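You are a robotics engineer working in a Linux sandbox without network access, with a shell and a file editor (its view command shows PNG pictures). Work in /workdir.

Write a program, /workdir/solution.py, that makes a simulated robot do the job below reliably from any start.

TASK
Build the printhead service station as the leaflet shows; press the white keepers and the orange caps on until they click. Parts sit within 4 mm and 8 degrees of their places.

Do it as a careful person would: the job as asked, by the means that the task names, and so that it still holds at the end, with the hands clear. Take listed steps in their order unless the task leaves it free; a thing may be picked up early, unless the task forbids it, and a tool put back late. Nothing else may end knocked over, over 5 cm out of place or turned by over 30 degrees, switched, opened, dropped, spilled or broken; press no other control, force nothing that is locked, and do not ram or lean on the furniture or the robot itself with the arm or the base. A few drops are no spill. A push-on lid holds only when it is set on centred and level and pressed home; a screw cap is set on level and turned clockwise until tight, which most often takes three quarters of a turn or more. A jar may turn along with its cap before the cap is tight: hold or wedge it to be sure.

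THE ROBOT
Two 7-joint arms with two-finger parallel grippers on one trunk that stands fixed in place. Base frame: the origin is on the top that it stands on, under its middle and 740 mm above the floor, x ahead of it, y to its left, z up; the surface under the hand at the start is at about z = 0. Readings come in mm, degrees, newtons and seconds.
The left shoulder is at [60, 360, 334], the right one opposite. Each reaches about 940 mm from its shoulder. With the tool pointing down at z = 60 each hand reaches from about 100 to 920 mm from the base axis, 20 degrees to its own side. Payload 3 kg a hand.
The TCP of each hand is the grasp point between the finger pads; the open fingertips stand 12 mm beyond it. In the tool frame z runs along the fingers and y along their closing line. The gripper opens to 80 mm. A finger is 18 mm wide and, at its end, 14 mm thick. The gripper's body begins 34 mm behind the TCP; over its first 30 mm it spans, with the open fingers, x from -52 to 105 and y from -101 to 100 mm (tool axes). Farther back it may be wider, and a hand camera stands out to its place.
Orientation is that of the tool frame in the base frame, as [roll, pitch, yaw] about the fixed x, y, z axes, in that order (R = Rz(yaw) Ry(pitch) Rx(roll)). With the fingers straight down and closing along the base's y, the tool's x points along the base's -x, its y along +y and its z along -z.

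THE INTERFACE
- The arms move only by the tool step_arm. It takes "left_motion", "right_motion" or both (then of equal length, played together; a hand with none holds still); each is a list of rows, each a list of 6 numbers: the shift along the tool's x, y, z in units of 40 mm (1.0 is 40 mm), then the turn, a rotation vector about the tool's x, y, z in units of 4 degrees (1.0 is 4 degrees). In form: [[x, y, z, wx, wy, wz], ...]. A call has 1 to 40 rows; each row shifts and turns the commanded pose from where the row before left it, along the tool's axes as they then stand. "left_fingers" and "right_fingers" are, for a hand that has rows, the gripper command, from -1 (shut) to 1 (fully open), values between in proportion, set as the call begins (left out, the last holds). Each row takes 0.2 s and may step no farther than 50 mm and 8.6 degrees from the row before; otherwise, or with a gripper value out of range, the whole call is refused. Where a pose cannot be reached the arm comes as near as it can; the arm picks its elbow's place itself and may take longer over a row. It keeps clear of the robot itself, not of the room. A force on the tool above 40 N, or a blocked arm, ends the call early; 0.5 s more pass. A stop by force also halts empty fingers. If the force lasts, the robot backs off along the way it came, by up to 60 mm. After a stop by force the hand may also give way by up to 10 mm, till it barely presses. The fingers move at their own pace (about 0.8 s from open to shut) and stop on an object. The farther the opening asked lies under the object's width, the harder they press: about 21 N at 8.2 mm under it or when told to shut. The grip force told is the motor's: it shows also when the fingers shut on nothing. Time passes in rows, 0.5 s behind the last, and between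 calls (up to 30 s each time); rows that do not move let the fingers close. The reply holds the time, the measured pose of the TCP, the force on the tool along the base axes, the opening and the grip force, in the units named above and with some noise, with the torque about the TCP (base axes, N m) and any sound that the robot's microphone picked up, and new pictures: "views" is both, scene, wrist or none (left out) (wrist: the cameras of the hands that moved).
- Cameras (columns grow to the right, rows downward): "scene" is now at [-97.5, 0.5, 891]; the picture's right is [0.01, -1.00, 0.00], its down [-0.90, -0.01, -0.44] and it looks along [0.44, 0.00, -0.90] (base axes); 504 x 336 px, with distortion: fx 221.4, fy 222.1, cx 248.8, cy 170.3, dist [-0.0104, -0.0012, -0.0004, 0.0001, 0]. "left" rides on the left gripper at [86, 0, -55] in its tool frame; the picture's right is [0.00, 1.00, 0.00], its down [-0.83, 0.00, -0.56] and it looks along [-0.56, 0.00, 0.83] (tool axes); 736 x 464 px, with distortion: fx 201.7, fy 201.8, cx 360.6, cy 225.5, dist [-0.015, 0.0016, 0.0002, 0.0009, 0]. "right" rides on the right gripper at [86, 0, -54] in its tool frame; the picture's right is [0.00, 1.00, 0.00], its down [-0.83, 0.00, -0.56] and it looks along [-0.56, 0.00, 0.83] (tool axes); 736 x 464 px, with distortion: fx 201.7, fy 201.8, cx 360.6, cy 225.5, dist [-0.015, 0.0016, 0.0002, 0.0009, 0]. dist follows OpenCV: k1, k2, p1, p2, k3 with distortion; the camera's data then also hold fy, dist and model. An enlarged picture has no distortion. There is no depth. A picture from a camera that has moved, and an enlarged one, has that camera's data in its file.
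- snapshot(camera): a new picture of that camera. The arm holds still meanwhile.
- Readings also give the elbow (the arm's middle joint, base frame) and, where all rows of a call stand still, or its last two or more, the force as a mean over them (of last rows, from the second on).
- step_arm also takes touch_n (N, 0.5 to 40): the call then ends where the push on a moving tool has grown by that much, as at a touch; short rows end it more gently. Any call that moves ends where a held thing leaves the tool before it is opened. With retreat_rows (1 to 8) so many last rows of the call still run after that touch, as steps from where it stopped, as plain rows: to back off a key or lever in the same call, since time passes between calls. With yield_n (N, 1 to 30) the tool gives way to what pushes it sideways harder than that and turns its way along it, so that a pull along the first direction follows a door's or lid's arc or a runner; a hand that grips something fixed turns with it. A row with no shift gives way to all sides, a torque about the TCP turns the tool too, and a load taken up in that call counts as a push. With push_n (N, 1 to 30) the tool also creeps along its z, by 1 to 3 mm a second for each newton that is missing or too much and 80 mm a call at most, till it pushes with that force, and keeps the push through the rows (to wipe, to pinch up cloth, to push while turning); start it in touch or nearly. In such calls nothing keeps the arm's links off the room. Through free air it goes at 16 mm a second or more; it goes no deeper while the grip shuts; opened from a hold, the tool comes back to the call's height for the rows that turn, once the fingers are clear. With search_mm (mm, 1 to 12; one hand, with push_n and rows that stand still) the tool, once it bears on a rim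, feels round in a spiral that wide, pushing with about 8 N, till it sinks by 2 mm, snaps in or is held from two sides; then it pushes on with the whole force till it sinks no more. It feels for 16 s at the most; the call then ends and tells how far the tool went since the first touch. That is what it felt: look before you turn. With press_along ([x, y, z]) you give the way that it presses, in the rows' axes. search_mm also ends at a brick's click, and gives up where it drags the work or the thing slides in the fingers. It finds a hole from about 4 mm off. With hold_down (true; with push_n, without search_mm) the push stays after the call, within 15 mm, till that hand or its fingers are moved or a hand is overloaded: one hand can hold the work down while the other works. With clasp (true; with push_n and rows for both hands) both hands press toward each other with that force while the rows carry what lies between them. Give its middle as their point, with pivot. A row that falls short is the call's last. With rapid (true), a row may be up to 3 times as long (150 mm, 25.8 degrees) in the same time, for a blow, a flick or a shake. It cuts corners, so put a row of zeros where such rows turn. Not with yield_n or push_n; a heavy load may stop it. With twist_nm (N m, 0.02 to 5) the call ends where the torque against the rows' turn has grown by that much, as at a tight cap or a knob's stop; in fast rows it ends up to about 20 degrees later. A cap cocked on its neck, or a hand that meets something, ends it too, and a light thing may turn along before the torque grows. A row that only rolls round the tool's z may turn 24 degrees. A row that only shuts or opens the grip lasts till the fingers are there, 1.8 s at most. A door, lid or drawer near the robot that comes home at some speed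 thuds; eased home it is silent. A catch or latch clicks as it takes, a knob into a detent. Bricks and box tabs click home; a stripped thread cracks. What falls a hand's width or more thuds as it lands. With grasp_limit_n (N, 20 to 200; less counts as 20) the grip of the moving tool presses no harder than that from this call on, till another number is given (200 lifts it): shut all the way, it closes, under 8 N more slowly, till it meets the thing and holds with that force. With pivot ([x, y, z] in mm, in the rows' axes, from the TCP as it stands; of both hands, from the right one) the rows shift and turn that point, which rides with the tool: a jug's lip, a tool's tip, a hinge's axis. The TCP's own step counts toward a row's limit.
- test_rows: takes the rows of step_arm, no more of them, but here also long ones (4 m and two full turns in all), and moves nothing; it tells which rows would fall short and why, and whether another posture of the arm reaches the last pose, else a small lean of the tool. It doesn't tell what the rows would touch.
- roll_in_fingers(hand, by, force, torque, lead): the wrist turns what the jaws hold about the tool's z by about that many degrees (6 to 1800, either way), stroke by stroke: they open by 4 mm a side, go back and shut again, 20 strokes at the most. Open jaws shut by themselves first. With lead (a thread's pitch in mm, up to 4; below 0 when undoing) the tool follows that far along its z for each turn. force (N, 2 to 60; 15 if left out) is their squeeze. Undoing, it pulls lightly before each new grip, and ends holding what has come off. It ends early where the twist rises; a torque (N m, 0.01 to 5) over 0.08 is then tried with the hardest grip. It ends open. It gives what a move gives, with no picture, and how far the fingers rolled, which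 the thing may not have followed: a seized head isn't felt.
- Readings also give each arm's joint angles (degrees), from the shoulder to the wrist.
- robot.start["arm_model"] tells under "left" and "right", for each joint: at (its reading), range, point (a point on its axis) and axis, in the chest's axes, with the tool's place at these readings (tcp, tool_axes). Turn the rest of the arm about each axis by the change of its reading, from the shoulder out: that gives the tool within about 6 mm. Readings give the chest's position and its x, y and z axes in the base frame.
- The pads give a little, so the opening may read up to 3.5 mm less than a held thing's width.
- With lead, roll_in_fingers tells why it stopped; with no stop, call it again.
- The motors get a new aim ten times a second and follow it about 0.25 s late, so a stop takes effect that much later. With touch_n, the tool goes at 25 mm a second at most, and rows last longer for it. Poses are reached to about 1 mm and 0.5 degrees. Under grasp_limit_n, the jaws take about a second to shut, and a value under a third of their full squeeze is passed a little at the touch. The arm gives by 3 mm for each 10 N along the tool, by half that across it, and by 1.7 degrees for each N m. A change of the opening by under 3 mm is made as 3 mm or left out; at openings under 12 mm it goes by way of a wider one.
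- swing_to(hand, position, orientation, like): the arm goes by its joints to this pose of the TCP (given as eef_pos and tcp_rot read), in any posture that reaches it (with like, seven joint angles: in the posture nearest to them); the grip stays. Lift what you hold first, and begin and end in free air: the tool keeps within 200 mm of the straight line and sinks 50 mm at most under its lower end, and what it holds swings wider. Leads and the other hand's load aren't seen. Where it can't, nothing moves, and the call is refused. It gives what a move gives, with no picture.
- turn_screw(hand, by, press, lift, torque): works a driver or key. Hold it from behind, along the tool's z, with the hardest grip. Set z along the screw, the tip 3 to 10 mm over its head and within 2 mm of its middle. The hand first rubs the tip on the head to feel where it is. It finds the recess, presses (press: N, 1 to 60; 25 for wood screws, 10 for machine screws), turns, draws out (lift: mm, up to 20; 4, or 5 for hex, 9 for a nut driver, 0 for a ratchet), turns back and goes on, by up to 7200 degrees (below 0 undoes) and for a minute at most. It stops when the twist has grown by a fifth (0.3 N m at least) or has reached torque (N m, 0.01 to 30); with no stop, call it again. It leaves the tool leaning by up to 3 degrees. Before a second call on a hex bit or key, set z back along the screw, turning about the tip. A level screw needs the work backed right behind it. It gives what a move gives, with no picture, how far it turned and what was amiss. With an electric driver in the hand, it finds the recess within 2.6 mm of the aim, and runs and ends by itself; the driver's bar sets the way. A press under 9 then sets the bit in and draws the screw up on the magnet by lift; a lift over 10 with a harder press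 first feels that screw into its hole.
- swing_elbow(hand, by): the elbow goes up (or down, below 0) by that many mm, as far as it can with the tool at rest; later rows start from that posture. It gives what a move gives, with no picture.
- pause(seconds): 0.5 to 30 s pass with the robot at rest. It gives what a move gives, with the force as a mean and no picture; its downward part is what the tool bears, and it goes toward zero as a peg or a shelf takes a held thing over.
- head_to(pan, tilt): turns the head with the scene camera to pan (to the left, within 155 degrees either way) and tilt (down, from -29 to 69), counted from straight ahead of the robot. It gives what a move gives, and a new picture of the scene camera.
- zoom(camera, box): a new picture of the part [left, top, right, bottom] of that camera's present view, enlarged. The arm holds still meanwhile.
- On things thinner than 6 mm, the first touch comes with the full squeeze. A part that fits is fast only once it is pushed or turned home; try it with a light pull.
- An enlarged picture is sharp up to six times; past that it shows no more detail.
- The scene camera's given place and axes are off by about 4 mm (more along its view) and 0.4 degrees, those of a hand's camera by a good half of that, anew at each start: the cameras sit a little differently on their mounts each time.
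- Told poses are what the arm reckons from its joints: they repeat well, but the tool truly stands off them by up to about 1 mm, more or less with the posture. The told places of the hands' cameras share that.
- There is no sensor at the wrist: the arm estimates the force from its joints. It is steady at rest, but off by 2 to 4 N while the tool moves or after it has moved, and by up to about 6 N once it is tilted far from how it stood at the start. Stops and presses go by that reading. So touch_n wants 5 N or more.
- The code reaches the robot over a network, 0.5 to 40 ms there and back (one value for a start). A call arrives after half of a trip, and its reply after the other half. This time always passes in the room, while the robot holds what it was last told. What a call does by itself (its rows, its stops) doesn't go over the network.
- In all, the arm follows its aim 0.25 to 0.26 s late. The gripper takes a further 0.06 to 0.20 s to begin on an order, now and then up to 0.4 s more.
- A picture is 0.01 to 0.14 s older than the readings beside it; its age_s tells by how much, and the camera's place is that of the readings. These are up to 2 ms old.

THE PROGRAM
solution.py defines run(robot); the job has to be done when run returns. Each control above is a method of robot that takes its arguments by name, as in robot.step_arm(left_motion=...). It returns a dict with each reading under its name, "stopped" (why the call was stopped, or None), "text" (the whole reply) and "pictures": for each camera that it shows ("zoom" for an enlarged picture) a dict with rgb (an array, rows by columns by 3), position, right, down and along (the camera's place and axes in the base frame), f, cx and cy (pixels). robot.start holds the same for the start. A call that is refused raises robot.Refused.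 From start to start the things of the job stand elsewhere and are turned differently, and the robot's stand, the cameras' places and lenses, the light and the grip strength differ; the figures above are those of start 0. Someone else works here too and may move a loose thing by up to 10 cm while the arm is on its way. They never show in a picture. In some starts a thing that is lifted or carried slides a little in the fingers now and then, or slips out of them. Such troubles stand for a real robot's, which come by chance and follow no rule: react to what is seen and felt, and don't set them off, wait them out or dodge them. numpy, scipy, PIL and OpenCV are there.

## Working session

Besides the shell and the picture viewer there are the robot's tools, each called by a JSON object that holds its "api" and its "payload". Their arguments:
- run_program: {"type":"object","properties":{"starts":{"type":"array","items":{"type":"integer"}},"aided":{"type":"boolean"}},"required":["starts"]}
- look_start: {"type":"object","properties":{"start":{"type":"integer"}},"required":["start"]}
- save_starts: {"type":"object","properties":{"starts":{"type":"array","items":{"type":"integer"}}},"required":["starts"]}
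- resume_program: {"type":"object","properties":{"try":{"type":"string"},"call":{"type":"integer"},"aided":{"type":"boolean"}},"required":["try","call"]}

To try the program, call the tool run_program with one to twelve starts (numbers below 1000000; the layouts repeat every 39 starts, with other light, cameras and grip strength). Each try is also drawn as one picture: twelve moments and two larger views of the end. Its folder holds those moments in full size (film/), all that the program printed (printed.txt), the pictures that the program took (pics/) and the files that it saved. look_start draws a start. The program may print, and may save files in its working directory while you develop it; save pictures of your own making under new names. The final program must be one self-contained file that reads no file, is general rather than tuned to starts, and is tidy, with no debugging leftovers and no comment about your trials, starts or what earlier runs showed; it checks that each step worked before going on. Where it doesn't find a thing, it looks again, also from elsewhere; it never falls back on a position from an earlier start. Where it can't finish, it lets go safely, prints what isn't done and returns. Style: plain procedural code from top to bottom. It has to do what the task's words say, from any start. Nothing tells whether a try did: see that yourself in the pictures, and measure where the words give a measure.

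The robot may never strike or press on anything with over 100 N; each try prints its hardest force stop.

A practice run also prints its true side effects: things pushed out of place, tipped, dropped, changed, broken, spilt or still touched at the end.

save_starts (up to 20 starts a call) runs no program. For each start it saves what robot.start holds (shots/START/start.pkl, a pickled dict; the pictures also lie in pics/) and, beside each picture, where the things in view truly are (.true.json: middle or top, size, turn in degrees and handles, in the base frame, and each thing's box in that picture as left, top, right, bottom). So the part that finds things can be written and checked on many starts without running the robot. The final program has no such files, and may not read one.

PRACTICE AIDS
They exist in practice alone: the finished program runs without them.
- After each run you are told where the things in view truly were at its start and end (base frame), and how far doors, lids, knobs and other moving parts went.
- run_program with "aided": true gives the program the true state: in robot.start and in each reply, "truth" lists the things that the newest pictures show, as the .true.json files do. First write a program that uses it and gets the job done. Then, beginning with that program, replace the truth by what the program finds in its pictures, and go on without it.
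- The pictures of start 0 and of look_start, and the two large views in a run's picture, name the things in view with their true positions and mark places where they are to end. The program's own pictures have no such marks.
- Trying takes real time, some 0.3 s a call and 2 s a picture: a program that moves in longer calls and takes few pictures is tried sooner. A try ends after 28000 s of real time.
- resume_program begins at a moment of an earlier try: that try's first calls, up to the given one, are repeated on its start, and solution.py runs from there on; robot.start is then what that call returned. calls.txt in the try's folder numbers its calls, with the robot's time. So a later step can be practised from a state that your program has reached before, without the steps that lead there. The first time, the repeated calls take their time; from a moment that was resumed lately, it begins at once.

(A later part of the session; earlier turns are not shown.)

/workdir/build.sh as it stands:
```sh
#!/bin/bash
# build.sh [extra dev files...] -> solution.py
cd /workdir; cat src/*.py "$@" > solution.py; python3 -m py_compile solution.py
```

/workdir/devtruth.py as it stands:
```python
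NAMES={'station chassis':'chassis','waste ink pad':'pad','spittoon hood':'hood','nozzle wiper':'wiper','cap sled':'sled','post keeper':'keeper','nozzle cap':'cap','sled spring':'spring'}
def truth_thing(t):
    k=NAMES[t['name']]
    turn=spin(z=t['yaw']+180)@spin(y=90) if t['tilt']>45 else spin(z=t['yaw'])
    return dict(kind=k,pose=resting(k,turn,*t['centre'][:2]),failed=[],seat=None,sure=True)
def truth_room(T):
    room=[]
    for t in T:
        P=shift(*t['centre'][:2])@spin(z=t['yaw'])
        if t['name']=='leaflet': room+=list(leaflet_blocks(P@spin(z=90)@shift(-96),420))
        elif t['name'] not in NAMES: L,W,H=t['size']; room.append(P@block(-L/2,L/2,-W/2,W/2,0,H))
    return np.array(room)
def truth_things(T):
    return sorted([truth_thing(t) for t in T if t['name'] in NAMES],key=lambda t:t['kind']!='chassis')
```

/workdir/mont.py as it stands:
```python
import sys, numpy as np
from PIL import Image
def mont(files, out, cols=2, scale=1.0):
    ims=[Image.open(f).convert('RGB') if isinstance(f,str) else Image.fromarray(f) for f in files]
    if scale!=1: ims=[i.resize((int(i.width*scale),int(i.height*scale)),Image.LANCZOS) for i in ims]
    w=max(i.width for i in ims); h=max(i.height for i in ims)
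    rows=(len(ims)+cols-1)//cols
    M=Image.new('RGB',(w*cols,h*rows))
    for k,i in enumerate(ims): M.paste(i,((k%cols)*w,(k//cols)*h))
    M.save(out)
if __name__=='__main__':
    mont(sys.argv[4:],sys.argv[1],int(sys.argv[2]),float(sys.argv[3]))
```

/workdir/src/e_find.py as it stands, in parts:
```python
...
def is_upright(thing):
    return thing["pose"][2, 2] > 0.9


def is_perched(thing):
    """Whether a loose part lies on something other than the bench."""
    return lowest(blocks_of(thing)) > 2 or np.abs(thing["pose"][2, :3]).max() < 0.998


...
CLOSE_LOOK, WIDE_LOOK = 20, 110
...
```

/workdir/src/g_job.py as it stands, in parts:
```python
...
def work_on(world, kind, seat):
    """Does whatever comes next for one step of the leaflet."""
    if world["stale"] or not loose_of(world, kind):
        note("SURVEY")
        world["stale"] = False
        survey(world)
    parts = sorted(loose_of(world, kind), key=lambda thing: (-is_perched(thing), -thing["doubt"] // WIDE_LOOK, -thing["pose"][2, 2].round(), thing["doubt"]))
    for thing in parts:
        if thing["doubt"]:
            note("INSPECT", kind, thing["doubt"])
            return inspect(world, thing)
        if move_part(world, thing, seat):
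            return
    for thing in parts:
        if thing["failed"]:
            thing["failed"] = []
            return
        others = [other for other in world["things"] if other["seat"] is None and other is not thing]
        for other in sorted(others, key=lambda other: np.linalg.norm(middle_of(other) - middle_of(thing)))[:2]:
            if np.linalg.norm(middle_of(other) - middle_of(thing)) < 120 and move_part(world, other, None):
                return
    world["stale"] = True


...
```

```bash
cd /workdir; cat src/e_find.py; cat devtail.py; cat devlib.py
```

```text
# ---------------------------------------------------------------- telling things from the bench by colour

TINTS = np.float32([[1, -0.5, 1 / 3], [-1, -0.5, 1 / 3], [0, 1, 1 / 3]])
BENCH = [(x, y, 0) for x in (130, 440) for y in (-430, 560)]


def disc(radius):
    return cv2.getStructuringElement(cv2.MORPH_ELLIPSE, (2 * round(radius) + 1,) * 2)


def widened(mask, radius):
    return cv2.dilate(mask.astype(np.uint8), disc(radius)) > 0


def patched(mask, per_mm):
    """The mask with narrow gaps closed and small holes filled."""
    closed = cv2.morphologyEx(mask.astype(np.uint8), cv2.MORPH_CLOSE, disc(1.2 * per_mm))
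    _, holes, stats, _ = cv2.connectedComponentsWithStats(1 - closed, connectivity=4)
    return (closed > 0) | (stats[:, cv2.CC_STAT_AREA] < 600 * per_mm ** 2)[holes]


def outline(view, solids):
    """The pixels that the convex solids cover."""
    mask = np.zeros(view["rgb"].shape[:2], np.uint8)
    for corners in solids:
        hull = cv2.convexHull(np.rint(8 * np.clip(project(view, corners), -4000, 4000)).astype(np.int32))
        cv2.fillConvexPoly(mask, hull, 1, shift=3)
    return mask > 0


def robot_outline(world, view):
    solids = [*apply(np.array(STAND), CUBE), *apply(view["tool"] @ hand_blocks(view["opening"])[:7], CUBE)]
    directions = unit(np.array([way for way in itertools.product((-1, 0, 1), repeat=3) if any(way)], float))
    for hand, arm in world["arms"].items():
        centres = ball_centres(arm, view["postures"][hand])
        ahead = (apply(inverse(view["eye"]), centres)[:, 2] > arm["radius"]) & ((arm["link"] < 5) | (hand != view["hand"]))
        solids += [centre + (radius + 8) * directions for centre, radius in zip(centres[ahead], arm["radius"][ahead])]
    return widened(outline(view, solids), 3)


def sort_colours(world, view):
    """Adds to the view which pixels show the bench and which show each of the things' colours."""
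    tints = np.log(cv2.GaussianBlur(view["rgb"].astype(np.float32), (0, 0), 1.0) + 10) @ TINTS
    seen, known, per_mm = ~robot_outline(world, view), world["bench tint"], view["f"] / view["eye"][2, 3]
    if view["hand"] not in known:
        known[view["hand"]] = np.median(tints[seen & outline(view, [BENCH])], axis=0)
    bench = known[view["hand"]]
    alike = seen & (np.linalg.norm((tints - bench)[..., :2], axis=2) < 0.1)
    if alike.mean() > 0.03:
        bench = np.median(tints[alike], axis=0)
    redness, blueness, brightness = np.moveaxis(tints - bench, 2, 0)
    weight, lit = (cv2.blur(np.float32(image), (round(60 * per_mm),) * 2) for image in (alike, alike * brightness))
    brightness = brightness - lit / (weight + 0.01)
    colours = dict(orange=redness > 0.28, blue=blueness > 0.7, green=(redness < -0.3) & (blueness < 0.45))
    coloured = colours["orange"] | colours["blue"] | colours["green"]
    neutral = (blueness > 0.11) & ~coloured
    colours["grey"] = neutral & ~widened(coloured, 2)
    colours["pale"] = colours["grey"] & (brightness > -0.1)
    colours["any"] = coloured | neutral
    view.update(seen=seen, per_mm=per_mm, neutral=neutral, redness=redness, brightness=brightness,
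                colours={colour: patched(mask, per_mm) for colour, mask in colours.items()})
    return view


# ---------------------------------------------------------------- recognising things by their outlines

PATCH = 96


def station_of(world):
    return [thing for thing in world["things"] if thing["seat"] is not None]


def loose_of(world, kind):
    return [thing for thing in world["things"] if thing["seat"] is None and thing["kind"] == kind]


def place_station(world, pose):
    for thing in station_of(world):
        thing["pose"] = pose @ thing["seat"]


def join_station(world):
    """Makes the kind of thing that the chassis and the parts in it are together."""
    pieces = [(KINDS[thing["kind"]], thing["seat"]) for thing in station_of(world)] or [(KINDS["chassis"], shift())]
    solids = [apply(seat, solid) for kind, seat in pieces for solid in kind["shape"]["solids"]]
    KINDS["station"] = make_kind("any", KINDS["chassis"]["size"], solids, blocks=[seat @ piece for kind, seat in pieces for piece in kind["blocks"]])


def hull_of(kind, pose):
    return apply(pose, KINDS[kind]["shape"]["points"])[None] if KINDS[kind]["round"] else apply(pose @ KINDS[kind]["blocks"], CUBE)


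def evidence(world, view, kind):
    """The pixels that speak for a loose thing of the kind, and those that speak against it."""
    colour = KINDS[kind]["colour"]
    mask = view["colours"][colour] & view["seen"]
    against = view["seen"] & ~(view["colours"][colour] | view["neutral"])
    for thing in station_of(world) if kind != "station" else ():
        own = KINDS[thing["kind"]]["colour"]
        if own == colour or {own, colour} <= {"pale", "grey", "black"}:
            covered = widened(outline(view, hull_of(thing["kind"], thing["pose"])), 2.5 * view["per_mm"])
            mask = mask & ~(covered & ~view["colours"]["pale"] if own == "black" else covered)
    return mask, against


def match_outlines(view, blob, against, kind, level):
    """For each way that the kind can rest: how well its outline covers the blob and spares what is against it, and the pose."""
    centre, size = np.argwhere(blob).mean(axis=0)[::-1], KINDS[kind]["size"]
    spot = on_level(view, centre, level + size.min() / 2)
    scale = PATCH / 2.2 * apply(inverse(view["eye"]), spot)[2] / view["f"] / np.linalg.norm(size)
    weights = cv2.GaussianBlur(blob - 1.0 * against, (0, 0), max(0.3 / scale, 0.3)).astype(np.float32)
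    weights = cv2.warpAffine(weights, np.c_[scale * np.eye(2), PATCH / 2 - scale * centre], (PATCH, PATCH))
    patch = dict(rgb=weights, eye=view["eye"], f=view["f"] * scale, centre=(view["centre"] - centre) * scale + PATCH / 2)
    matches = []
    for rest in [spin(), spin(z=180)] if kind == "station" else RESTS[:4 if KINDS[kind]["round"] else 6]:
        best = -np.inf, None
        for heading in [0] if KINDS[kind]["round"] and abs(rest[2, 2]) > 0.9 else np.arange(0, 180, 7.5):
            pose = resting(kind, spin(z=heading) @ rest, *spot[:2], level)
            shown = outline(patch, hull_of(kind, pose))
            left, top, width, height = cv2.boundingRect(shown.astype(np.uint8))
            gains = cv2.matchTemplate(weights, np.float32(shown[top:top + height, left:left + width]), cv2.TM_CCORR)
            _, gain, _, corner = cv2.minMaxLoc(gains)
            score = gain / max(blob.sum() * scale ** 2, 0.6 * shown.sum())
            if score > best[0]:
                middle = middle_of(dict(kind=kind, pose=pose))
                best = score, shift(*on_level(patch, project(patch, middle) + corner - [left, top], middle[2]) - middle) @ pose
        matches.append(best)
    return matches


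def levels_under(world, view, pixel, kind):
    """The heights on which a thing that shows at the pixel may rest: the bench, or parts of the station."""
    if kind == "station" or not world["mishaps"]:
        return [0.0]
    size, levels = KINDS[kind]["size"], set()
    for piece in [block(-900, 900, -900, 900, -1, 0), *(world["things"][0]["pose"] @ KINDS["station"]["blocks"])]:
        top = apply(piece, [0, 0, 1])[2]
        if point_gaps(on_level(view, pixel, top + size.min() / 2) * [1, 1, 0] + [0, 0, top], piece[None]) < size.min() / 2:
            levels.add(round(top))
    under = on_level(view, pixel, size.min() / 2) * [1, 1, 0]
    if point_gaps(under, blocks_of(world["things"][0])) == 0:
        levels.discard(0)
    return sorted(levels)


def sightings(world, view, kind, mask, against):
    """Blobs in the view that may be things of the kind, each with the poses that match it."""
    count, blobs, stats, centres = cv2.connectedComponentsWithStats(mask.astype(np.uint8))
    size, eye, found = np.sort(KINDS[kind]["size"]), view["eye"][:3, 3], []
    for k in range(1, count):
        spot, ray = on_level(view, centres[k], 8), rays_through(view, centres[k])
        area = stats[k, cv2.CC_STAT_AREA] * (np.linalg.norm(spot - eye) / view["f"]) ** 2 * (ray @ view["eye"][:3, 2]) ** 3
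        on_bench = world["bench"][0] < spot[1] < world["bench"][1] and spot[0] > -60 and point_gaps(spot, world["room"]) > 5
        if not on_bench or not 0.3 * size[0] * size[1] < area < 2.6 * size[1] * size[2]:
            continue
        blob, levels = blobs == k, levels_under(world, view, centres[k], kind)
        rim = widened(blob, 7) & ~widened(blob, 3) & view["seen"]
        if any(levels) or (rim & view["colours"]["any"]).sum() < 0.6 * rim.sum():
            matches = sorted((match for level in levels for match in match_outlines(view, blob, against, kind, level)), key=lambda match: -match[0])
            if matches and matches[0][0] > 0.4:
                found.append(dict(kind=kind, pose=matches[0][1], score=matches[0][0], view=view,
                                  poses=[pose for score, pose in matches[:10] if score > matches[0][0] - 0.2]))
    return found


def agreement(view, kind, pose, mask, against):
    """How far the view's colours bear such a thing out (1 at best), with the share of the thing that shows."""
    hull = hull_of(kind, pose)
    inside = outline(view, hull)
    shown = inside & view["seen"]
    if shown.sum() < 20:
        return 0.0, 0.0
    spilt = mask & widened(inside, 5 * view["per_mm"]) & ~inside
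    score = (shown.sum() - 0.3 * (shown & ~mask).sum() - 1.2 * (shown & against).sum() - spilt.sum()) / shown.sum()
    if KINDS[kind]["colour"] in ("pale", "grey"):
        paleness = np.clip((np.percentile(view["brightness"][shown], 70) - 0.33) / 0.3, -1, 1)
        score += 0.5 * min(paleness if KINDS[kind]["colour"] == "pale" else -paleness, 0.3)
    return score, (shown.sum() / inside.sum() * in_picture(view, project(view, hull), 0).mean()) ** 3


def hollow_end(view, kind, pose):
    """1 where the view shows that the part's hollow end lies as the pose has it, -1 where it is the other way round, else 0."""
    for height, side in ((KINDS[kind]["size"][2], 1), (0, -1)) if kind == "cap" else ():
        way = view["eye"][:3, 3] - apply(pose, [0, 0, height])
        pixels = project(view, apply(pose, [(x, y, height) for x in np.arange(-4, 4.1, 0.5) for y in (-6, 0, 6)]))
        if (side * pose[:3, 2] @ unit(way) - 0.32) * view["f"] / np.linalg.norm(way) > 0.45 and in_picture(view, pixels, 2).all():
            return side if np.percentile(sample(view["redness"], pixels[None]), 4) < 0.2 else -side
    return 0


def hand_shape(opening):
    return make_shape(apply(hand_blocks(opening)[:7], CUBE))


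def blockers(view, things):
    """What may hide parts of a thing in the view: the hand and those of the things that are near."""
    near_by = [thing for thing in things if in_picture(view, project(view, apply(blocks_of(thing), CUBE)), -200).any()]
    return [(hand_shape(view["opening"]), view["tool"]), *((KINDS[thing["kind"]]["shape"], thing["pose"]) for thing in near_by)]


def same_rest(kind, first, second, mm):
    """Whether two poses of a part are nearly the same, but for turns that leave it looking alike."""
    apart = np.linalg.norm(middle_of(dict(kind=kind, pose=first)) - middle_of(dict(kind=kind, pose=second)))
    along = first[:3, 0] @ second[:3, 0]
    return apart < mm and first[:3, 2] @ second[:3, 2] > 0.96 and (KINDS[kind]["round"] or (along if kind == "station" else abs(along)) > 0.96)


def is_upright(thing):
    return thing["pose"][2, 2] > 0.9


def is_perched(thing):
    """Whether a loose part lies on something other than the bench."""
    return lowest(blocks_of(thing)) > 2 or np.abs(thing["pose"][2, :3]).max() < 0.998


def refined(view, kind, start, others):
    """The pose near the start that fits the view's edges best, and the share of them that was found."""
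    perched = is_perched(dict(kind=kind, pose=start))
    spread = np.array([3, 3, 2, 6, 6, 5] if perched else [3, 3, 0.1, 0.03, 0.03, 5])
    if KINDS[kind]["round"] and abs(start[2, 2]) > 0.9:
        spread[5] = 0.03
    pose, share = fit_shape(view, KINDS[kind]["shape"], start, spread, others)
    return (pose if perched else settled(kind, pose)), share


def recognise(world, views, kind, known):
    """The things of the kind that the views show, the likeliest first; poses like the known ones are preferred."""
    proofs, found = [evidence(world, view, kind) for view in views], []
    blobs = [blob for view, proof in zip(views, proofs) for blob in sightings(world, view, kind, *proof)]
    for blob in sorted(blobs, key=lambda blob: -blob["score"]):
        if any(np.linalg.norm(middle_of(blob) - middle_of(thing)) < 0.5 * KINDS[kind]["size"].max() for thing in found):
            continue
        others, options = blockers(blob["view"], station_of(world) if kind != "station" else []), []
        for start in blob["poses"]:
            pose, share = refined(blob["view"], kind, start, others)
            scores, weights = np.transpose([agreement(view, kind, pose, *proof) for view, proof in zip(views, proofs)])
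            score = scores @ weights / (weights.sum() + 0.15) + 0.6 * share
            score -= 0.3 * (sum(hollow_end(view, kind, pose) for view in views) < 0)
            score += 0.12 * (pose[2, 2] > 0.9 and kind != "cap") + 0.12 * any(same_rest(kind, pose, old, 8) for old in known)
            options.append(dict(kind=kind, pose=pose, score=score, share=share))
        found.append(max(options, key=lambda thing: thing["score"]))
        note("  seen", kind, middle_of(found[-1]), found[-1]["pose"][2, :3], [(round(float(o["score"]), 2), round(float(o["share"]), 2)) for o in options])
    return sorted(found, key=lambda thing: -thing["score"])


# ---------------------------------------------------------------- surveying the bench

# Rounds of viewpoints, as (x, distance to the hand's own side, heading, tilt).
VIEWPOINTS = [[(350, 400, 180, 19), (350, 120, 180, 19)],
              [(420, 540, 180, 14), (420, 250, 180, 14), (400, -10, 180, 14)],
              [(300, 230, 90, 20), (300, 230, 270, 20)]]
# How far (mm) round its supposed place a part is looked for: one whose way round is in doubt, and one that has gone astray.
CLOSE_LOOK, WIDE_LOOK = 20, 110


def find_room(world, views):
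    """Finds the bench's ends, the leaflet and whatever else of some size stands at the back."""
    xs, ys = np.arange(200, 620, 4), np.arange(-800, 800, 4)
    cells = np.stack(np.broadcast_arrays(xs[:, None], ys, 0), axis=-1)
    shown, bare, pale = np.zeros((3, len(xs), len(ys)), bool)
    for view in views:
        pixels = project(view, cells)
        seen, taken, light = (sample(np.uint8(mask), pixels) > 0 for mask in (view["seen"], view["colours"]["any"], view["colours"]["pale"]))
        seen &= in_picture(view, pixels, 1)
        shown, bare, pale = shown | seen, bare | seen & ~taken, pale | seen & light
    ends = ys[bare[xs < 440].mean(axis=0) > 0.3][[0, -1]]
    large = cv2.morphologyEx(np.uint8(~bare), cv2.MORPH_OPEN, np.ones((11, 15), np.uint8)) & shown & (xs[:, None] > 420) & (ys > ends[0] + 30) & (ys < ends[1] - 30)
    front = large.argmax(axis=0)
    sheet = large.any(axis=0) & (pale[np.minimum(front + 2, len(xs) - 1), np.arange(len(ys))])
    sheet &= np.abs(xs[front] - np.median(xs[front[sheet]] if sheet.any() else 0)) < 25
    runs = np.split(np.flatnonzero(sheet), np.flatnonzero(np.diff(ys[sheet]) > 50) + 1)
    sheet = max(runs, key=len)
    world["bench"] = ends + [-20, 20]
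    if len(sheet) > 60:
        slope, foot = theilslopes(xs[front[sheet]] - 2, ys[sheet], method="joint")[:2]
        middle, width = ys[sheet[[0, -1]]].mean(), np.ptp(ys[sheet])
        room = list(leaflet_blocks(shift(foot + slope * middle, middle) @ spin(z=-np.degrees(slope)), width + 16))
        large[:, np.abs(ys - middle) < width / 2 + 20] = 0
        for left, top, across_it, _, area in cv2.connectedComponentsWithStats(large)[2][1:]:
            if area > 40:
                room.append(block(xs[top] - 4, xs[top] + 120, ys[left] - 10, ys[left + across_it - 1] + 10, 0, 60))
        world["room"] = np.array(room)


def steps_left(world):
    return [(kind, seat) for kind, seat in STEPS if not any(thing["seat"] is seat for thing in world["things"])]


def take_stock(world, views):
    """Renews where the station and the loose parts are; tells whether all were found."""
    before = world["things"]
    join_station(world)
    stations = recognise(world, views, "station", [thing["pose"] for thing in before[:1]])
    if not stations or stations[0]["score"] < 1.05:
        return False
    world["things"] = station_of(world) or [dict(kind="chassis", seat=shift())]
    place_station(world, stations[0]["pose"])
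    wanted = [kind for kind, _ in steps_left(world)]
    candidates = [found for kind in dict.fromkeys(wanted)
                  for found in recognise(world, views, kind, [old["pose"] for old in before if old["kind"] == kind]) if found["score"] > 0.85]
    for found in candidates:
        dismissed = sum(np.linalg.norm(middle_of(found) - place) < 10 for place in world["dismissed"])
        found["score"] -= 0.3 * is_perched(found) + 0.3 * dismissed
    for found in sorted(candidates, key=lambda found: -found["score"]):
        kind, pose = found["kind"], found["pose"]
        if kind in wanted and all(point_gaps(middle_of(found), blocks_of(thing)) > 3 for thing in world["things"] if thing["seat"] is None):
            plain = is_upright(found) and not is_perched(found) and kind != "cap"
            thing = next((old for old in before if old["kind"] == kind and old["seat"] is None and same_rest(kind, pose, old["pose"], 8)),
                         dict(kind=kind, seat=None, failed=[], doubt=0 if plain else CLOSE_LOOK))
            world["things"].append(dict(thing, pose=pose, doubt=min(thing["doubt"], CLOSE_LOOK)))
            wanted.remove(kind)
    return not wanted


def survey(world):
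    """Looks over the whole bench, from ever more places until everything is found; tells whether it was."""
    views = []
    for viewpoints in VIEWPOINTS:
        for hand in sorted(HANDS, key=lambda hand: is_parked(world, hand)):
            for x, y, heading, tilt in viewpoints if park(world, other_hand(hand)) else ():
                if swing_to_pose(world, hand, shift(x, y * side_of(hand), 400) @ pointing_down(heading, tilt)):
                    views += [sort_colours(world, enlarge(world, hand, [218, top, 518, top + 189])) for top in (5, 120)]
        if views and not world["things"]:
            find_room(world, views)
        if views and take_stock(world, views):
            return True
    return False

# ===== development harness =====
import pickle,time
np.set_printoptions(suppress=True,linewidth=200,precision=2)
_log=open('log.txt','w'); _n=[0]; _t0=time.time(); _W={}
def note(*a): print('   ',*a,file=_log,flush=True)
_call=call
def call(world,method,**k):
    _W['w']=world
    try: r=_call(world,method,**k)
    except world['robot'].Refused as e: print('REFUSED',method,e,file=_log,flush=True); raise
    h=k.get('hand') or k.get('camera') or ('left' if 'left_motion' in k else 'right'); n=world['now']
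    extra=[l[:150] for l in r['text'].split('\n') if not l.startswith(('left_','right_','chest','head ','time_s','left joints','right joints','hardest press'))]
    opts={a:b for a,b in k.items() if not a.endswith('motion') and a not in ('hand','position','orientation','like','box','camera')}
    if method!='zoom': print('%5.0f %6.1f'%(time.time()-_t0,n['time_s']),method[:5],h[0],opts or '',n[h+'_eef_pos'],'F',n[h+'_force'],'w',n[h+'_width'],np.round(n[h+'_joint angles']).astype(int) if method=='swing_to' else '',*extra,file=_log,flush=True)
    if 'truth' in r: _W['truth']=r['truth']
    return r
_enlarge=enlarge
def enlarge(world,hand,box):
    v=_enlarge(world,hand,box); _n[0]+=1
    d={k:x for k,x in v.items() if k not in ('tone','rgb')}; d['png']=cv2.imencode('.png',v['rgb'])[1]; d['truth']=_W.get('truth'); d['time']=world['now']['time_s']
    d['mount']=world['mount']; d['things']=[{k:x for k,x in t.items() if k!='failed'} for t in world['things']]; d['held']=next((i for i,t in enumerate(world['things']) if t is world['held']),None); d['room']=world['room']
    d['posture']={h:posture_of(world,h) for h in HANDS}
    pickle.dump(d,open('v%03d.pkl'%_n[0],'wb')); note('view',_n[0]); v['truth']=d['truth']
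    return v
_run=run
def run(robot):
    _run(robot); note('END')
# offline helpers (development only)
import pickle,sys,glob,time,json
sys.path.insert(0,'/workdir')
for _f in sorted(glob.glob('/workdir/src/*.py')): exec(compile(open(_f).read(),_f,'exec'))
from mont import mont
def note(*a): pass
np.set_printoptions(suppress=True,linewidth=170,precision=2)
exec(open('/workdir/devtruth.py').read())
def load_view(path):
    d=pickle.load(open(path,'rb')); d['rgb']=cv2.imdecode(d.pop('png'),1)
    d['tone']=cv2.GaussianBlur(np.sqrt(d['rgb'].astype(np.float32)+4),(0,0),0.9); return d
def load_survey(run):
    V=[load_view(f'{run}/v{n:03d}.pkl') for n in range(1,9)]
    T=pickle.load(open(f'{run}/truth.pkl','rb')); return V,T
def save(path,rgb): cv2.imwrite(path,np.ascontiguousarray(rgb[...,::-1]))
def tile(ims,cols):
    H=max(i.shape[0] for i in ims);W=max(i.shape[1] for i in ims)
    ims=[np.pad(i,((0,H-i.shape[0]),(0,W-i.shape[1]),(0,0))) for i in ims]
    while len(ims)%cols: ims.append(ims[0]*0)
    return np.vstack([np.hstack(ims[i:i+cols]) for i in range(0,len(ims),cols)])
class _R: pass
def world_for(run):
    s=int(run.split('start')[1]); r=_R(); r.start=pickle.load(open(f'shots/{s%39 if s%39<26 else 0}/start.pkl','rb'))
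    w=make_world(r); w['bench tint']={}; return w
def survey_of(run):
    V,T=load_survey(run); w=world_for(run); M=pickle.load(open(run+'/mount.pkl','rb')); w['mount']=M
    for v in V: v['postures']=v['posture']; v['eye']=v['tool']@M[v['hand']]; sort_colours(w,v)
    return w,V,T
```

```bash
cd /workdir; python3 - <<'E'
p='src/g_job.py'; s=open(p).read()
s=s.replace('''key=lambda thing: (-is_perched(thing), -thing["doubt"] // WIDE_LOOK, -thing["pose"][2, 2].round(), thing["doubt"]))''','''key=lambda thing: (not is_perched(thing), thing["doubt"] < WIDE_LOOK, not is_upright(thing), thing["doubt"]))''')
open(p,'w').write(s)
E
./build.sh devtail.py
```

```text
(no output)
```

{"api": "run_program", "payload": {"starts": [13,1,25], "aided": true}}

```text
start 13: the program ran to its end; ended at 104 s after 58 calls; force stops 0; side effects: none; picture: runs/014_start13/film.png
truly, at the start (base frame, mm): station chassis middle [313.0, -8.0, 21.0], turned -90.0 degrees; waste ink pad middle [322.0, 251.0, 14.0], turned 3.0 degrees; spittoon hood middle [160.0, 193.0, 17.0], turned -149.0 degrees; nozzle wiper middle [295.0, 360.0, 16.0], turned -107.0 degrees; nozzle wiper middle [434.0, -6.0, 16.0], turned 101.0 degrees; sled spring middle [131.0, -52.0, 10.0], turned 25.0 degrees; cap sled middle [458.0, -181.0, 6.0], turned -118.0 degrees; post keeper middle [185.0, -195.0, 7.0], turned 158.0 degrees; post keeper middle [338.0, -306.0, 7.0], turned 109.0 degrees; nozzle cap middle [386.0, -5.0, 7.0], turned 56.0 degrees; nozzle cap middle [231.0, 0.0, 7.0], turned -121.0 degrees; nozzle cap middle [330.0, -208.0, 7.0], turned -175.0 degrees; nozzle cap middle [442.0, -94.0, 7.0], turned -87.0 degrees; leaflet middle [610.0, -25.0, 133.0], turned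 -90.0 degrees; pack of surface wipes middle [601.0, 395.0, 27.0], turned -83.0 degrees
truly, at the end (base frame, mm): station chassis middle [313.0, -8.0, 21.0], turned -90.0 degrees; waste ink pad middle [322.0, 251.0, 14.0], turned 3.0 degrees; spittoon hood middle [160.0, 193.0, 17.0], turned -149.0 degrees; nozzle wiper middle [295.0, 360.0, 16.0], turned -107.0 degrees; nozzle wiper middle [434.0, -6.0, 16.0], turned 101.0 degrees; sled spring middle [131.0, -52.0, 10.0], turned 25.0 degrees; cap sled middle [458.0, -181.0, 6.0], turned -118.0 degrees; post keeper middle [185.0, -195.0, 7.0], turned 158.0 degrees; post keeper middle [338.0, -306.0, 7.0], turned 109.0 degrees; nozzle cap middle [386.0, -5.0, 7.0], turned 56.0 degrees; nozzle cap middle [231.0, 0.0, 7.0], turned -121.0 degrees; nozzle cap middle [330.0, -208.0, 7.0], turned -175.0 degrees; nozzle cap middle [442.0, -94.0, 7.0], turned -87.0 degrees; pack of surface wipes middle [601.0, 395.0, 27.0], turned -83.0 degrees; mug middle [601.0, 785.0, 48.0], turned -125.0 degrees
Not done: these parts are not in place: pad, hood, spring, spring, wiper, wiper, sled, keeper, keeper, cap, cap, cap, cap

start 1: the program ran to its end; ended at 248 s after 123 calls; force stops 0; side effects: none; picture: runs/014_start1/film.png
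truly, at the start (base frame, mm): station chassis middle [190.0, 44.0, 21.0], turned 88.0 degrees; waste ink pad middle [410.0, 293.0, 14.0], turned -33.0 degrees; spittoon hood middle [292.0, 493.0, 17.0], turned 147.0 degrees; nozzle wiper middle [304.0, 151.0, 16.0], turned 148.0 degrees; nozzle wiper middle [274.0, 260.0, 16.0], turned 113.0 degrees; sled spring middle [431.0, 197.0, 10.0], turned 17.0 degrees; cap sled middle [414.0, -171.0, 6.0], turned 158.0 degrees; post keeper middle [350.0, -21.0, 7.0], turned -82.0 degrees; post keeper middle [339.0, -315.0, 7.0], turned -30.0 degrees; nozzle cap middle [202.0, -199.0, 7.0], turned 84.0 degrees; nozzle cap middle [104.0, -69.0, 7.0], turned -3.0 degrees; nozzle cap middle [334.0, -77.0, 7.0], turned -26.0 degrees; nozzle cap middle [375.0, 30.0, 7.0], turned -85.0 degrees; leaflet middle [610.0, 125.0, 133.0], turned -90.0 degrees; pack of surface wipes middle [601.0, 545.0, 27.0], turned -83.0 degrees
truly, at the end (base frame, mm): station chassis middle [190.0, 44.0, 21.0], turned 88.0 degrees; waste ink pad middle [411.0, 293.0, 14.0], turned -32.0 degrees; spittoon hood middle [292.0, 493.0, 17.0], turned 147.0 degrees; nozzle wiper middle [304.0, 151.0, 16.0], turned 148.0 degrees; nozzle wiper middle [274.0, 260.0, 16.0], turned 113.0 degrees; sled spring middle [431.0, 197.0, 10.0], turned 17.0 degrees; cap sled middle [414.0, -171.0, 6.0], turned 158.0 degrees; post keeper middle [350.0, -21.0, 7.0], turned -82.0 degrees; post keeper middle [339.0, -315.0, 7.0], turned -30.0 degrees; nozzle cap middle [202.0, -199.0, 7.0], turned 84.0 degrees; nozzle cap middle [104.0, -69.0, 7.0], turned -3.0 degrees; nozzle cap middle [334.0, -77.0, 7.0], turned -26.0 degrees; nozzle cap middle [375.0, 30.0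, 7.0], turned -85.0 degrees; pack of surface wipes middle [601.0, 545.0, 27.0], turned -83.0 degrees; sticky notes middle [601.0, -715.0, 5.0], turned -102.0 degrees
Not done: these parts are not in place: pad, hood, spring, spring, wiper, wiper, sled, keeper, keeper, cap, cap, cap, cap

start 25: the program ran to its end; ended at 130 s after 57 calls; force stops 0; side effects: none; picture: runs/014_start25/film.png
truly, at the start (base frame, mm): station chassis middle [256.0, 173.0, 21.0], turned -36.0 degrees; waste ink pad middle [364.0, -77.0, 14.0], turned 162.0 degrees; spittoon hood middle [293.0, 444.0, 17.0], turned -94.0 degrees; nozzle wiper middle [354.0, 27.0, 16.0], turned 177.0 degrees; nozzle wiper middle [275.0, -55.0, 16.0], turned 133.0 degrees; sled spring middle [474.0, -108.0, 10.0], turned -172.0 degrees; sled spring middle [465.0, 127.0, 10.0], turned -24.0 degrees; cap sled middle [452.0, -207.0, 6.0], turned -112.0 degrees; post keeper middle [457.0, -13.0, 7.0], turned -141.0 degrees; post keeper middle [366.0, -152.0, 7.0], turned -124.0 degrees; nozzle cap middle [474.0, -69.0, 7.0], turned -148.0 degrees; nozzle cap middle [150.0, 10.0, 7.0], turned -78.0 degrees; nozzle cap middle [422.0, 118.0, 7.0], turned 143.0 degrees; nozzle cap middle [217.0, -139.0, 7.0], turned 108.0 degrees; leaflet middle [610.0, 75.0, 133.0], turned -90.0 degrees; pack of surface wipes middle [601.0, 495.0, 27.0], turned -83.0 degrees
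truly, at the end (base frame, mm): station chassis middle [256.0, 173.0, 21.0], turned -36.0 degrees; waste ink pad middle [364.0, -77.0, 14.0], turned 162.0 degrees; spittoon hood middle [293.0, 444.0, 17.0], turned -94.0 degrees; nozzle wiper middle [354.0, 27.0, 16.0], turned 177.0 degrees; nozzle wiper middle [275.0, -55.0, 16.0], turned 133.0 degrees; sled spring middle [474.0, -108.0, 10.0], turned -172.0 degrees; sled spring middle [465.0, 127.0, 10.0], turned -24.0 degrees; cap sled middle [452.0, -207.0, 6.0], turned -112.0 degrees; post keeper middle [457.0, -13.0, 7.0], turned -141.0 degrees; post keeper middle [366.0, -152.0, 7.0], turned -124.0 degrees; nozzle cap middle [474.0, -69.0, 7.0], turned -148.0 degrees; nozzle cap middle [150.0, 10.0, 7.0], turned -78.0 degrees; nozzle cap middle [422.0, 118.0, 7.0], turned 143.0 degrees; nozzle cap middle [217.0, -139.0, 7.0], turned 108.0 degrees; pack of surface wipes middle [601.0, 495.0, 27.0], turned -83.0 degrees; sticky notes middle [601.0, -765.0, 5.0], turned -102.0 degrees
Not done: these parts are not in place: pad, hood, spring, spring, wiper, wiper, sled, keeper, keeper, cap, cap, cap, cap
```

```bash
cd /workdir; grep -v "seen\|view " runs/014_start13/log.txt | cut -c1-220 | tail -50; echo; grep -v "view " runs/014_start1/log.txt | cut -c1-200 | sed -n 1,90p
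```

```text
    3    3.0 step_ l {'left_fingers': 1.0} [429.6, 520.7, 329.5] F [-0.5, -1.6, 0.5] w 80.0 
    5    5.2 step_ r {'right_fingers': 1.0} [429.3, -519.1, 329.9] F [2.7, 1.0, -0.1] w 80.0 
    8    6.8 swing l  [310.0, 430.2, 120.0] F [-0.6, -0.3, 0.5] w 80.0 [ -4  -9 -10 165  -9  50  -6]
    calibrated [-1.28  0.4  -2.52  0.17 -0.09  0.01] 0.860648739179844
   13    8.8 swing l  [430.4, 520.1, 329.8] F [-1.8, -0.9, 0.7] w 80.0 [-19 -25  -4 145  -2  60  -2]
   15   10.3 swing r  [310.1, -429.5, 119.7] F [2.0, -0.1, -0.3] w 80.0 [ -3 -10 -11 165 -10  49  -5]
    calibrated [-1.61 -1.39  0.49 -0.22 -0.21  0.04] 0.8534222237852921
    SURVEY
   21   12.7 swing r  [349.6, -400.2, 400.0] F [1.6, 0.1, -1.3] w 80.0 [ -4 -36  -2 140  -3  94  -5]
   28   15.1 swing r  [349.6, -119.3, 400.1] F [1.3, -1.4, -0.4] w 80.0 [ 29 -23   5 130  12  89  31]
   36   17.9 swing r  [429.2, -520.4, 329.9] F [0.8, 0.3, -1.0] w 80.0 [-19 -25  -4 145  -2  60  -2]
   38   19.6 swing l  [349.8, 399.5, 400.3] F [-0.8, -0.6, 0.0] w 80.0 [ -4 -36  -2 140  -3  94  -5]
   45   22.0 swing l  [349.6, 119.7, 399.9] F [-1.1, 0.0, -0.1] w 80.0 [ 29 -23   5 130  12  89  31]
    PLAN pad ('right', True)
  116   51.7 swing l  [430.2, 520.3, 329.9] F [0.0, 0.2, -0.3] w 80.0 [-19 -25  -4 145  -2  60  -2]
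  119   54.7 swing r  [529.5, 64.6, 303.8] F [1.1, 0.9, -0.3] w 80.0 [ 29  10  12 115   6  41 -13]
  122   57.0 swing r  [319.9, 250.5, 93.4] F [2.3, 0.6, 0.6] w 80.0 [ 58  38  10 100  -9  42 -20]
    PLAN pad ('right', True)
  128   59.8 swing r  [321.4, 263.6, 93.5] F [1.5, -0.1, -1.5] w 80.0 [ 62  40   6  97  -5  43 -22]
    PLAN pad ('right', True)
  134   62.8 swing r  [322.2, 251.0, 93.3] F [1.7, 2.5, -0.3] w 80.0 [ 62  38   6 100  -5  42 -23]
    PLAN pad ('right', True)
  140   65.6 swing r  [321.3, 265.2, 93.3] F [1.7, 0.1, -0.8] w 80.0 [ 62  40   6  97  -5  43 -22]
    PLAN pad ('right', True)
  147   69.0 swing r  [321.4, 250.4, 93.7] F [1.5, 1.3, -0.2] w 80.0 [ 62  38   6 100  -5  42 -23]
    PLAN pad ('right', True)
  153   71.3 swing r  [321.7, 263.5, 93.8] F [0.8, -0.4, -0.2] w 80.0 [ 62  40   6  97  -5  43 -22]
    PLAN pad ('right', True)
  159   74.0 swing r  [322.1, 251.1, 93.5] F [1.6, 1.7, -1.3] w 80.0 [ 61  38   6 100  -6  42 -22]
    PLAN pad ('right', True)
  166   77.2 swing r  [321.4, 264.5, 93.5] F [0.2, 0.9, -1.7] w 80.0 [ 62  40   6  97  -6  43 -22]
    PLAN pad ('right', True)
  172   80.0 swing r  [321.8, 250.7, 93.7] F [1.6, 1.3, -1.2] w 80.0 [ 61  38   6 100  -6  42 -22]
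    PLAN pad ('right', True)
  178   82.6 swing r  [321.1, 265.9, 93.7] F [1.2, 0.4, -0.4] w 80.0 [ 62  40   6  97  -6  44 -22]
    PLAN pad ('right', True)
  183   85.1 swing r  [321.7, 250.9, 93.5] F [1.4, 1.7, 0.1] w 80.0 [ 61  38   6 100  -6  42 -22]
    PLAN pad ('right', True)
  189   87.8 swing r  [321.4, 263.5, 92.9] F [0.5, 0.9, 0.7] w 80.0 [ 62  40   6  97  -6  43 -22]
    PLAN pad ('right', True)
  195   90.6 swing r  [321.9, 251.0, 93.7] F [0.3, 1.3, -0.6] w 80.0 [ 61  38   6 100  -6  42 -22]
    PLAN pad ('right', True)
  201   93.4 swing r  [320.7, 263.8, 93.8] F [1.5, -1.3, -0.3] w 80.0 [ 62  40   6  97  -6  43 -22]
    PLAN pad ('right', True)
  207   96.4 swing r  [321.9, 250.6, 93.7] F [1.2, 0.7, -1.0] w 80.0 [ 61  38   7 100  -6  42 -22]
    PLAN pad ('right', True)
  212   98.8 swing r  [321.2, 265.0, 93.3] F [2.1, 0.2, 0.5] w 80.0 [ 61  40   7  97  -6  43 -22]
  218  101.9 swing r  [576.9, 77.5, 321.8] F [0.5, 1.7, -0.2] w 80.0 [ 42  16  -1 102  -4  48  -9]
  220  104.3 swing r  [429.9, -520.8, 330.2] F [2.3, 0.7, -0.4] w 80.0 [-19 -25  -4 145  -2  60  -2]
    END

    2    2.2 step_ l {'left_fingers': 1.0} [429.4, 520.4, 330.6] F [0.7, -0.3, 0.3] w 80.0 
    5    5.1 step_ r {'right_fingers': 1.0} [428.7, -520.2, 330.0] F [-1.2, -0.1, -0.4] w 80.0 
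    7    6.4 swing r  [429.9, -520.2, 329.9] F [-1.9, -0.6, -0.7] w 80.0 [-19 -25  -4 145  -2  60  -2]
    8    7.8 swing l  [309.6, 429.3, 119.8] F [0.4, -0.4, -0.3] w 80.0 [ -2 -10 -11 165 -10  50  -5]
    calibrated [-0.82  0.57  0.02 -0.16  0.04  0.04] 0.8478635493099709
   14    9.8 swing l  [429.9, 520.2, 330.0] F [0.4, 0.1, -0.5] w 80.0 [-19 -25  -4 144  -2  61  -2]
   15   11.3 swing r  [309.8, -429.4, 120.0] F [0.5, 0.0, 0.2] w 80.0 [ -2 -10 -11 165 -10  49  -5]
    calibrated [ 1.07  0.2   0.87 -0.12  0.04 -0.14] 0.8562740361633677
    SURVEY
   22   13.6 swing r  [350.0, -400.2, 400.1] F [0.9, -0.4, -0.5] w 80.0 [ -3 -36  -2 140  -3  94  -5]
   28   15.9 swing r  [349.9, -119.6, 400.1] F [-1.3, 0.0, 0.3] w 80.0 [ 29 -23   4 130  12  89  31]
   35   18.6 swing r  [430.3, -520.0, 329.7] F [1.0, 1.1, -0.1] w 80.0 [-19 -25  -4 145  -2  60  -2]
   37   20.3 swing l  [349.8, 400.4, 399.8] F [1.2, -0.7, -0.7] w 80.0 [ -4 -36  -2 140  -3  94  -5]
   44   22.7 swing l  [349.8, 119.5, 400.0] F [-1.0, -0.2, 0.2] w 80.0 [ 29 -23   4 130  12  89  31]
      seen station [189.3   46.28  18.2 ] [-0.  0.  1.] [(1.24, 0.41), (1.48, 0.75)]
      seen station [615.63 553.8   18.2 ] [-0. -0.  1.] [(0.76, 0.43), (0.71, 0.38)]
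      seen pad [409.41 292.21  14.  ] [ 0. -0.  1.] [(1.58, 0.78), (1.46, 0.8), (1.04, 0.57), (1.04, 0.58)]
      seen pad [300.41 506.05  14.  ] [ 0. -0.  1.] [(0.85, 0.79), (0.58, 0.75), (0.67, 0.74), (0.65, 0.73), (0.57, 0.72), (0.57, 0.71)]
      seen hood [291.64 492.44  17.  ] [-0. -0.  1.] [(1.6, 0.77), (1.41, 0.64), (1.2, 0.57), (1.22, 0.63)]
      seen hood [399.26 301.22  32.4 ] [-0.  1.  0.] [(0.26, 0.62), (0.21, 0.53), (0.16, 0.46), (0.21, 0.5)]
      seen hood [ 609.  -508.7   17. ] [0. 0. 1.] [(0.54, 0.31), (0.57, 0.37), (0.89, 0.53), (0.75, 0.48), (0.64, 0.4), (0.62, 0.37)]
      seen spring [276.06 -92.71  10.  ] [-0.  0.  1.] [(1.31, 0.73), (1.19, 0.73), (0.72, 0.65), (0.68, 0.67)]
      seen spring [ 338.37 -312.35   10.  ] [0. 0. 1.] [(0.66, 0.72), (0.54, 0.73)]
      seen spring [431.5  196.52  10.  ] [ 0. -0.  1.] [(1.38, 0.76), (1.26, 0.76), (0.93, 0.71), (0.93, 0.71)]
      seen spring [349.41 -21.62  10.  ] [-0.  0.  1.] [(0.78, 0.73), (0.66, 0.73)]
      seen spring [  -6.5  -214.48   10.  ] [-0.  0.  1.] [(0.03, 0.04), (0.02, 0.05), (0.28, 0.02), (0.16, 0.02)]
      seen wiper [304.79 152.01  15.5 ] [0. 0. 1.] [(1.25, 0.76), (0.72, 0.74), (1.01, 0.68), (0.96, 0.61)]
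      seen wiper [273.79 259.7   15.5 ] [0. 0. 1.] [(1.1, 0.56), (0.58, 0.56), (0.65, 0.48), (0.73, 0.52)]
      seen sled [ 413.65 -170.38    5.5 ] [-0.  0.  1.] [(1.46, 0.76), (1.38, 0.84)]
      seen keeper [350.28 -20.29   7.  ] [ 0. -0.  1.] [(1.23, 0.72), (1.4, 0.76), (0.98, 0.67), (1.07, 0.66)]
      seen keeper [ 338.85 -314.8     7.  ] [ 0. -0.  1.] [(1.52, 0.8), (1.43, 0.79), (1.26, 0.71), (1.16, 0.67)]
      seen keeper [431.84 199.16   7.  ] [0. 0. 1.] [(0.43, 0.7), (0.4, 0.71), (0.49, 0.69), (0.57, 0.71)]
      seen keeper [  -9.68 -215.99    7.  ] [-0. -0.  1.] [(-0.45, 0.09), (-0.39, 0.04), (-0.23, 0.02), (-0.33, 0.01)]
      seen keeper [275.59 -92.19   7.  ] [-0.  0. -1.] [(0.35, 0.69), (0.38, 0.75)]
      seen cap [334.18 -75.99   6.5 ] [ 1.  0. -0.] [(1.34, 0.86), (1.36, 0.86), (0.86, 0.58), (0.76, 0.43), (0.62, 0.55), (1.08, 0.66)]
      seen cap [375.26  30.2    6.5 ] [ 1.  0. -0.] [(1.26, 0.82), (1.27, 0.8), (0.62, 0.49), (1.08, 0.64)]
      seen cap [ 202.2  -197.98    6.5 ] [-1.  0. -0.] [(1.36, 0.83), (1.35, 0.85), (0.72, 0.48), (0.92, 0.62)]
      seen cap [104.26 -68.24   6.5 ] [ 1. -0.  0.] [(1.2, 0.65), (1.28, 0.78), (0.41, 0.42), (1.03, 0.56)]
    PLAN pad ('left', True)
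  118   55.4 swing l  [409.3, 292.3, 93.1] F [1.1, -1.0, 1.3] w 80.0 [  30    1  -19  164    1   15 -112]
      seen pad [409.83 293.23  14.  ] [0. 0. 1.] [(1.65, 0.84), (1.39, 0.81), (0.9, 0.23), (0.9, 0.24), (0.89, 0.33), (0.9, 0.35)]
  125   58.8 step_ l {'left_fingers': 0.1499999999999999} [409.3, 292.2, 93.1] F [1.2, -1.0, 1.3] w 46.0 
  126   59.7 step_ l  [409.7, 293.3, 68.7] F [0.2, 0.6, 1.8] w 46.0 
  128   61.9 step_ l {'touch_n': 7} [410.1, 293.3, 28.6] F [0.2, -1.1, 1.8] w 46.0 
  130   63.2 step_ l {'left_fingers': -1.0} [409.9, 293.3, 29.4] F [-0.5, -0.3, 4.4] w 26.2 
    took [ 0.07  0.07  0.9   0.08 -0.05  0.2 ] 36.0 26.2
  133   64.7 step_ l  [409.3, 293.3, 93.4] F [0.2, 0.4, 0.0] w 26.2 
  136   67.0 swing l  [185.7, -39.7, 95.9] F [0.2, 0.3, 0.0] w 26.2 [  72    8    0  153    1   20 -110]
    grip [-0.21 -0.02 -0.3  -0.03 -0.05 -0.02] 0.4
    grip [-4.61  0.01 -6.89  0.02 12.41 -0.02] 0.21
    PUT BACK
  143   69.1 swing l  [409.4, 292.4, 93.8] F [0.6, -1.0, -0.3] w 26.2 [  38    1  -26  164    0   15 -112]
  144   69.9 step_ l  [409.2, 293.2, 73.8] F [0.2, -0.2, 2.0] w 26.2 
  149   73.0 step_ l {'touch_n': 6} [409.8, 293.0, 31.9] F [0.1, -0.7, 1.3] w 26.2  stopped in row 12 (left hand): the force on the tool changed by as much as was asked; the commanded pose now lies on
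  151   74.5 step_ l {'left_fingers': 0.1499999999999999} [409.8, 293.0, 31.8] F [0.0, -0.7, 1.0] w 46.4 
  152   76.1 step_ l  [409.7, 293.4, 96.6] F [0.5, -0.1, 1.4] w 46.4 
    PLAN pad ('left', True)
  159   80.1 swing l  [409.9, 293.1, 94.8] F [-0.1, -0.2, 1.2] w 46.4 [  11    1    0  161   20   22 -131]
      seen pad [409.65 293.14  14.  ] [0. 0. 1.] [(1.61, 0.83), (1.36, 0.82), (0.79, 0.19), (0.8, 0.2), (0.86, 0.35), (0.86, 0.35)]
  165   82.9 step_ l {'left_fingers': 0.1499999999999999} [409.9, 293.4, 94.9] F [0.1, -0.2, 1.3] w 46.4 
  167   83.9 step_ l  [409.9, 293.5, 69.6] F [1.2, -0.3, 0.6] w 46.4 
  169   86.0 step_ l {'touch_n': 7} [410.0, 293.4, 28.8] F [0.4, 0.9, 0.5] w 46.4 
  172   87.8 step_ l {'left_fingers': -1.0} [409.9, 293.4, 30.3] F [-0.1, -0.1, 3.7] w 26.4 
    took [-0.2  -0.44  0.66  0.11  0.17  0.09] 36.0 26.4
  174   89.3 step_ l  [409.6, 294.2, 94.7] F [-0.8, 0.2, -1.1] w 26.4 
  178   92.0 swing l  [187.7, -39.4, 97.5] F [-0.9, -0.3, -0.4] w 26.2 [  49    8   21  150   10   25 -121]
    grip [ 1.23 -0.01  1.62  0.03 -0.9  -0.03] 0.44
    grip [-5.55 -0.    0.52  0.02 19.72 -0.01] 0.29
    PUT BACK
  185   95.0 swing l  [410.2, 292.4, 94.0] F [-0.9, 0.8, -0.6] w 26.2 [  16    1   -5  161   21   22 -131]
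  188   96.5 step_ l  [409.8, 293.6, 75.3] F [0.7, -0.8, 0.1] w 26.2 
  192   99.5 step_ l {'touch_n': 6} [409.9, 293.8, 35.5] F [1.0, 0.9, -0.8] w 26.2  stopped in row 12 (left hand): the force on the tool changed by as much as was asked; the commanded pose now lies on
  194  100.8 step_ l {'left_fingers': 0.1499999999999999} [409.9, 293.8, 35.5] F [0.4, 0.7, -1.9] w 46.2 
  195  102.3 step_ l  [409.8, 293.6, 100.4] F [0.9, -0.9, 1.0] w 46.2 
    PLAN pad ('left', True)
  201  106.3 swing l  [409.8, 293.3, 94.2] F [1.0, 0.7, 0.4] w 46.2 [  15    1   -4  164    0   15 -112]
  203  107.6 swing l  [409.9, 293.3, 94.1] F [0.9, 0.7, 0.3] w 46.2 [  15    1   -4  164    0   15 -112]
  204  109.0 swing l  [409.9, 293.3, 94.1] F [0.8, 0.7, 0.3] w 46.2 [  15    1   -4  164    0   15 -112]
  206  110.3 swing l  [409.9, 293.3, 94.1] F [0.8, 0.7, 0.3] w 46.2 [  15    1   -4  164    0   15 -112]
  207  111.7 swing l  [409.9, 293.3, 94.1] F [0.9, 0.7, 0.3] w 46.2 [  15    1   -4  164    0   15 -112]
    PLAN pad ('left', True)
  214  117.0 swing l  [409.9, 293.1, 93.7] F [0.6, -0.4, 0.6] w 46.2 [ 16   1  -5 164   1  15 -23]
  216  118.3 swing l  [409.9, 293.1, 93.7] F [0.6, -0.5, 0.6] w 46.2 [ 16   1  -5 164   1  15 -23]
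  218  119.7 swing l  [409.9, 293.1, 93.7] F [0.5, -0.5, 0.6] w 46.2 [ 16   1  -5 164   1  15 -23]
  219  121.0 swing l  [409.9, 293.1, 93.7] F [0.6, -0.5, 0.6] w 46.2 [ 16   1  -5 164   1  15 -23]
  220  122.3 swing l  [409.9, 293.1, 93.7] F [0.6, -0.4, 0.5] w 46.2 [ 16   1  -5 164   1  15 -23]
    PLAN pad ('left', True)
  229  128.1 swing l  [410.9, 293.0, 94.4] F [0.8, 0.1, 1.9] w 46.2 [ 16   2  -5 159  -6  27 -16]
  231  129.3 swing l  [410.8, 293.0, 94.5] F [0.8, 0.2, 1.9] w 46.2 [ 16   2  -5 159  -6  27 -16]
  232  130.6 swing l  [410.8, 293.0, 94.5] F [0.7, 0.3, 1.9] w 46.2 [ 16   2  -5 159  -6  27 -16]
```

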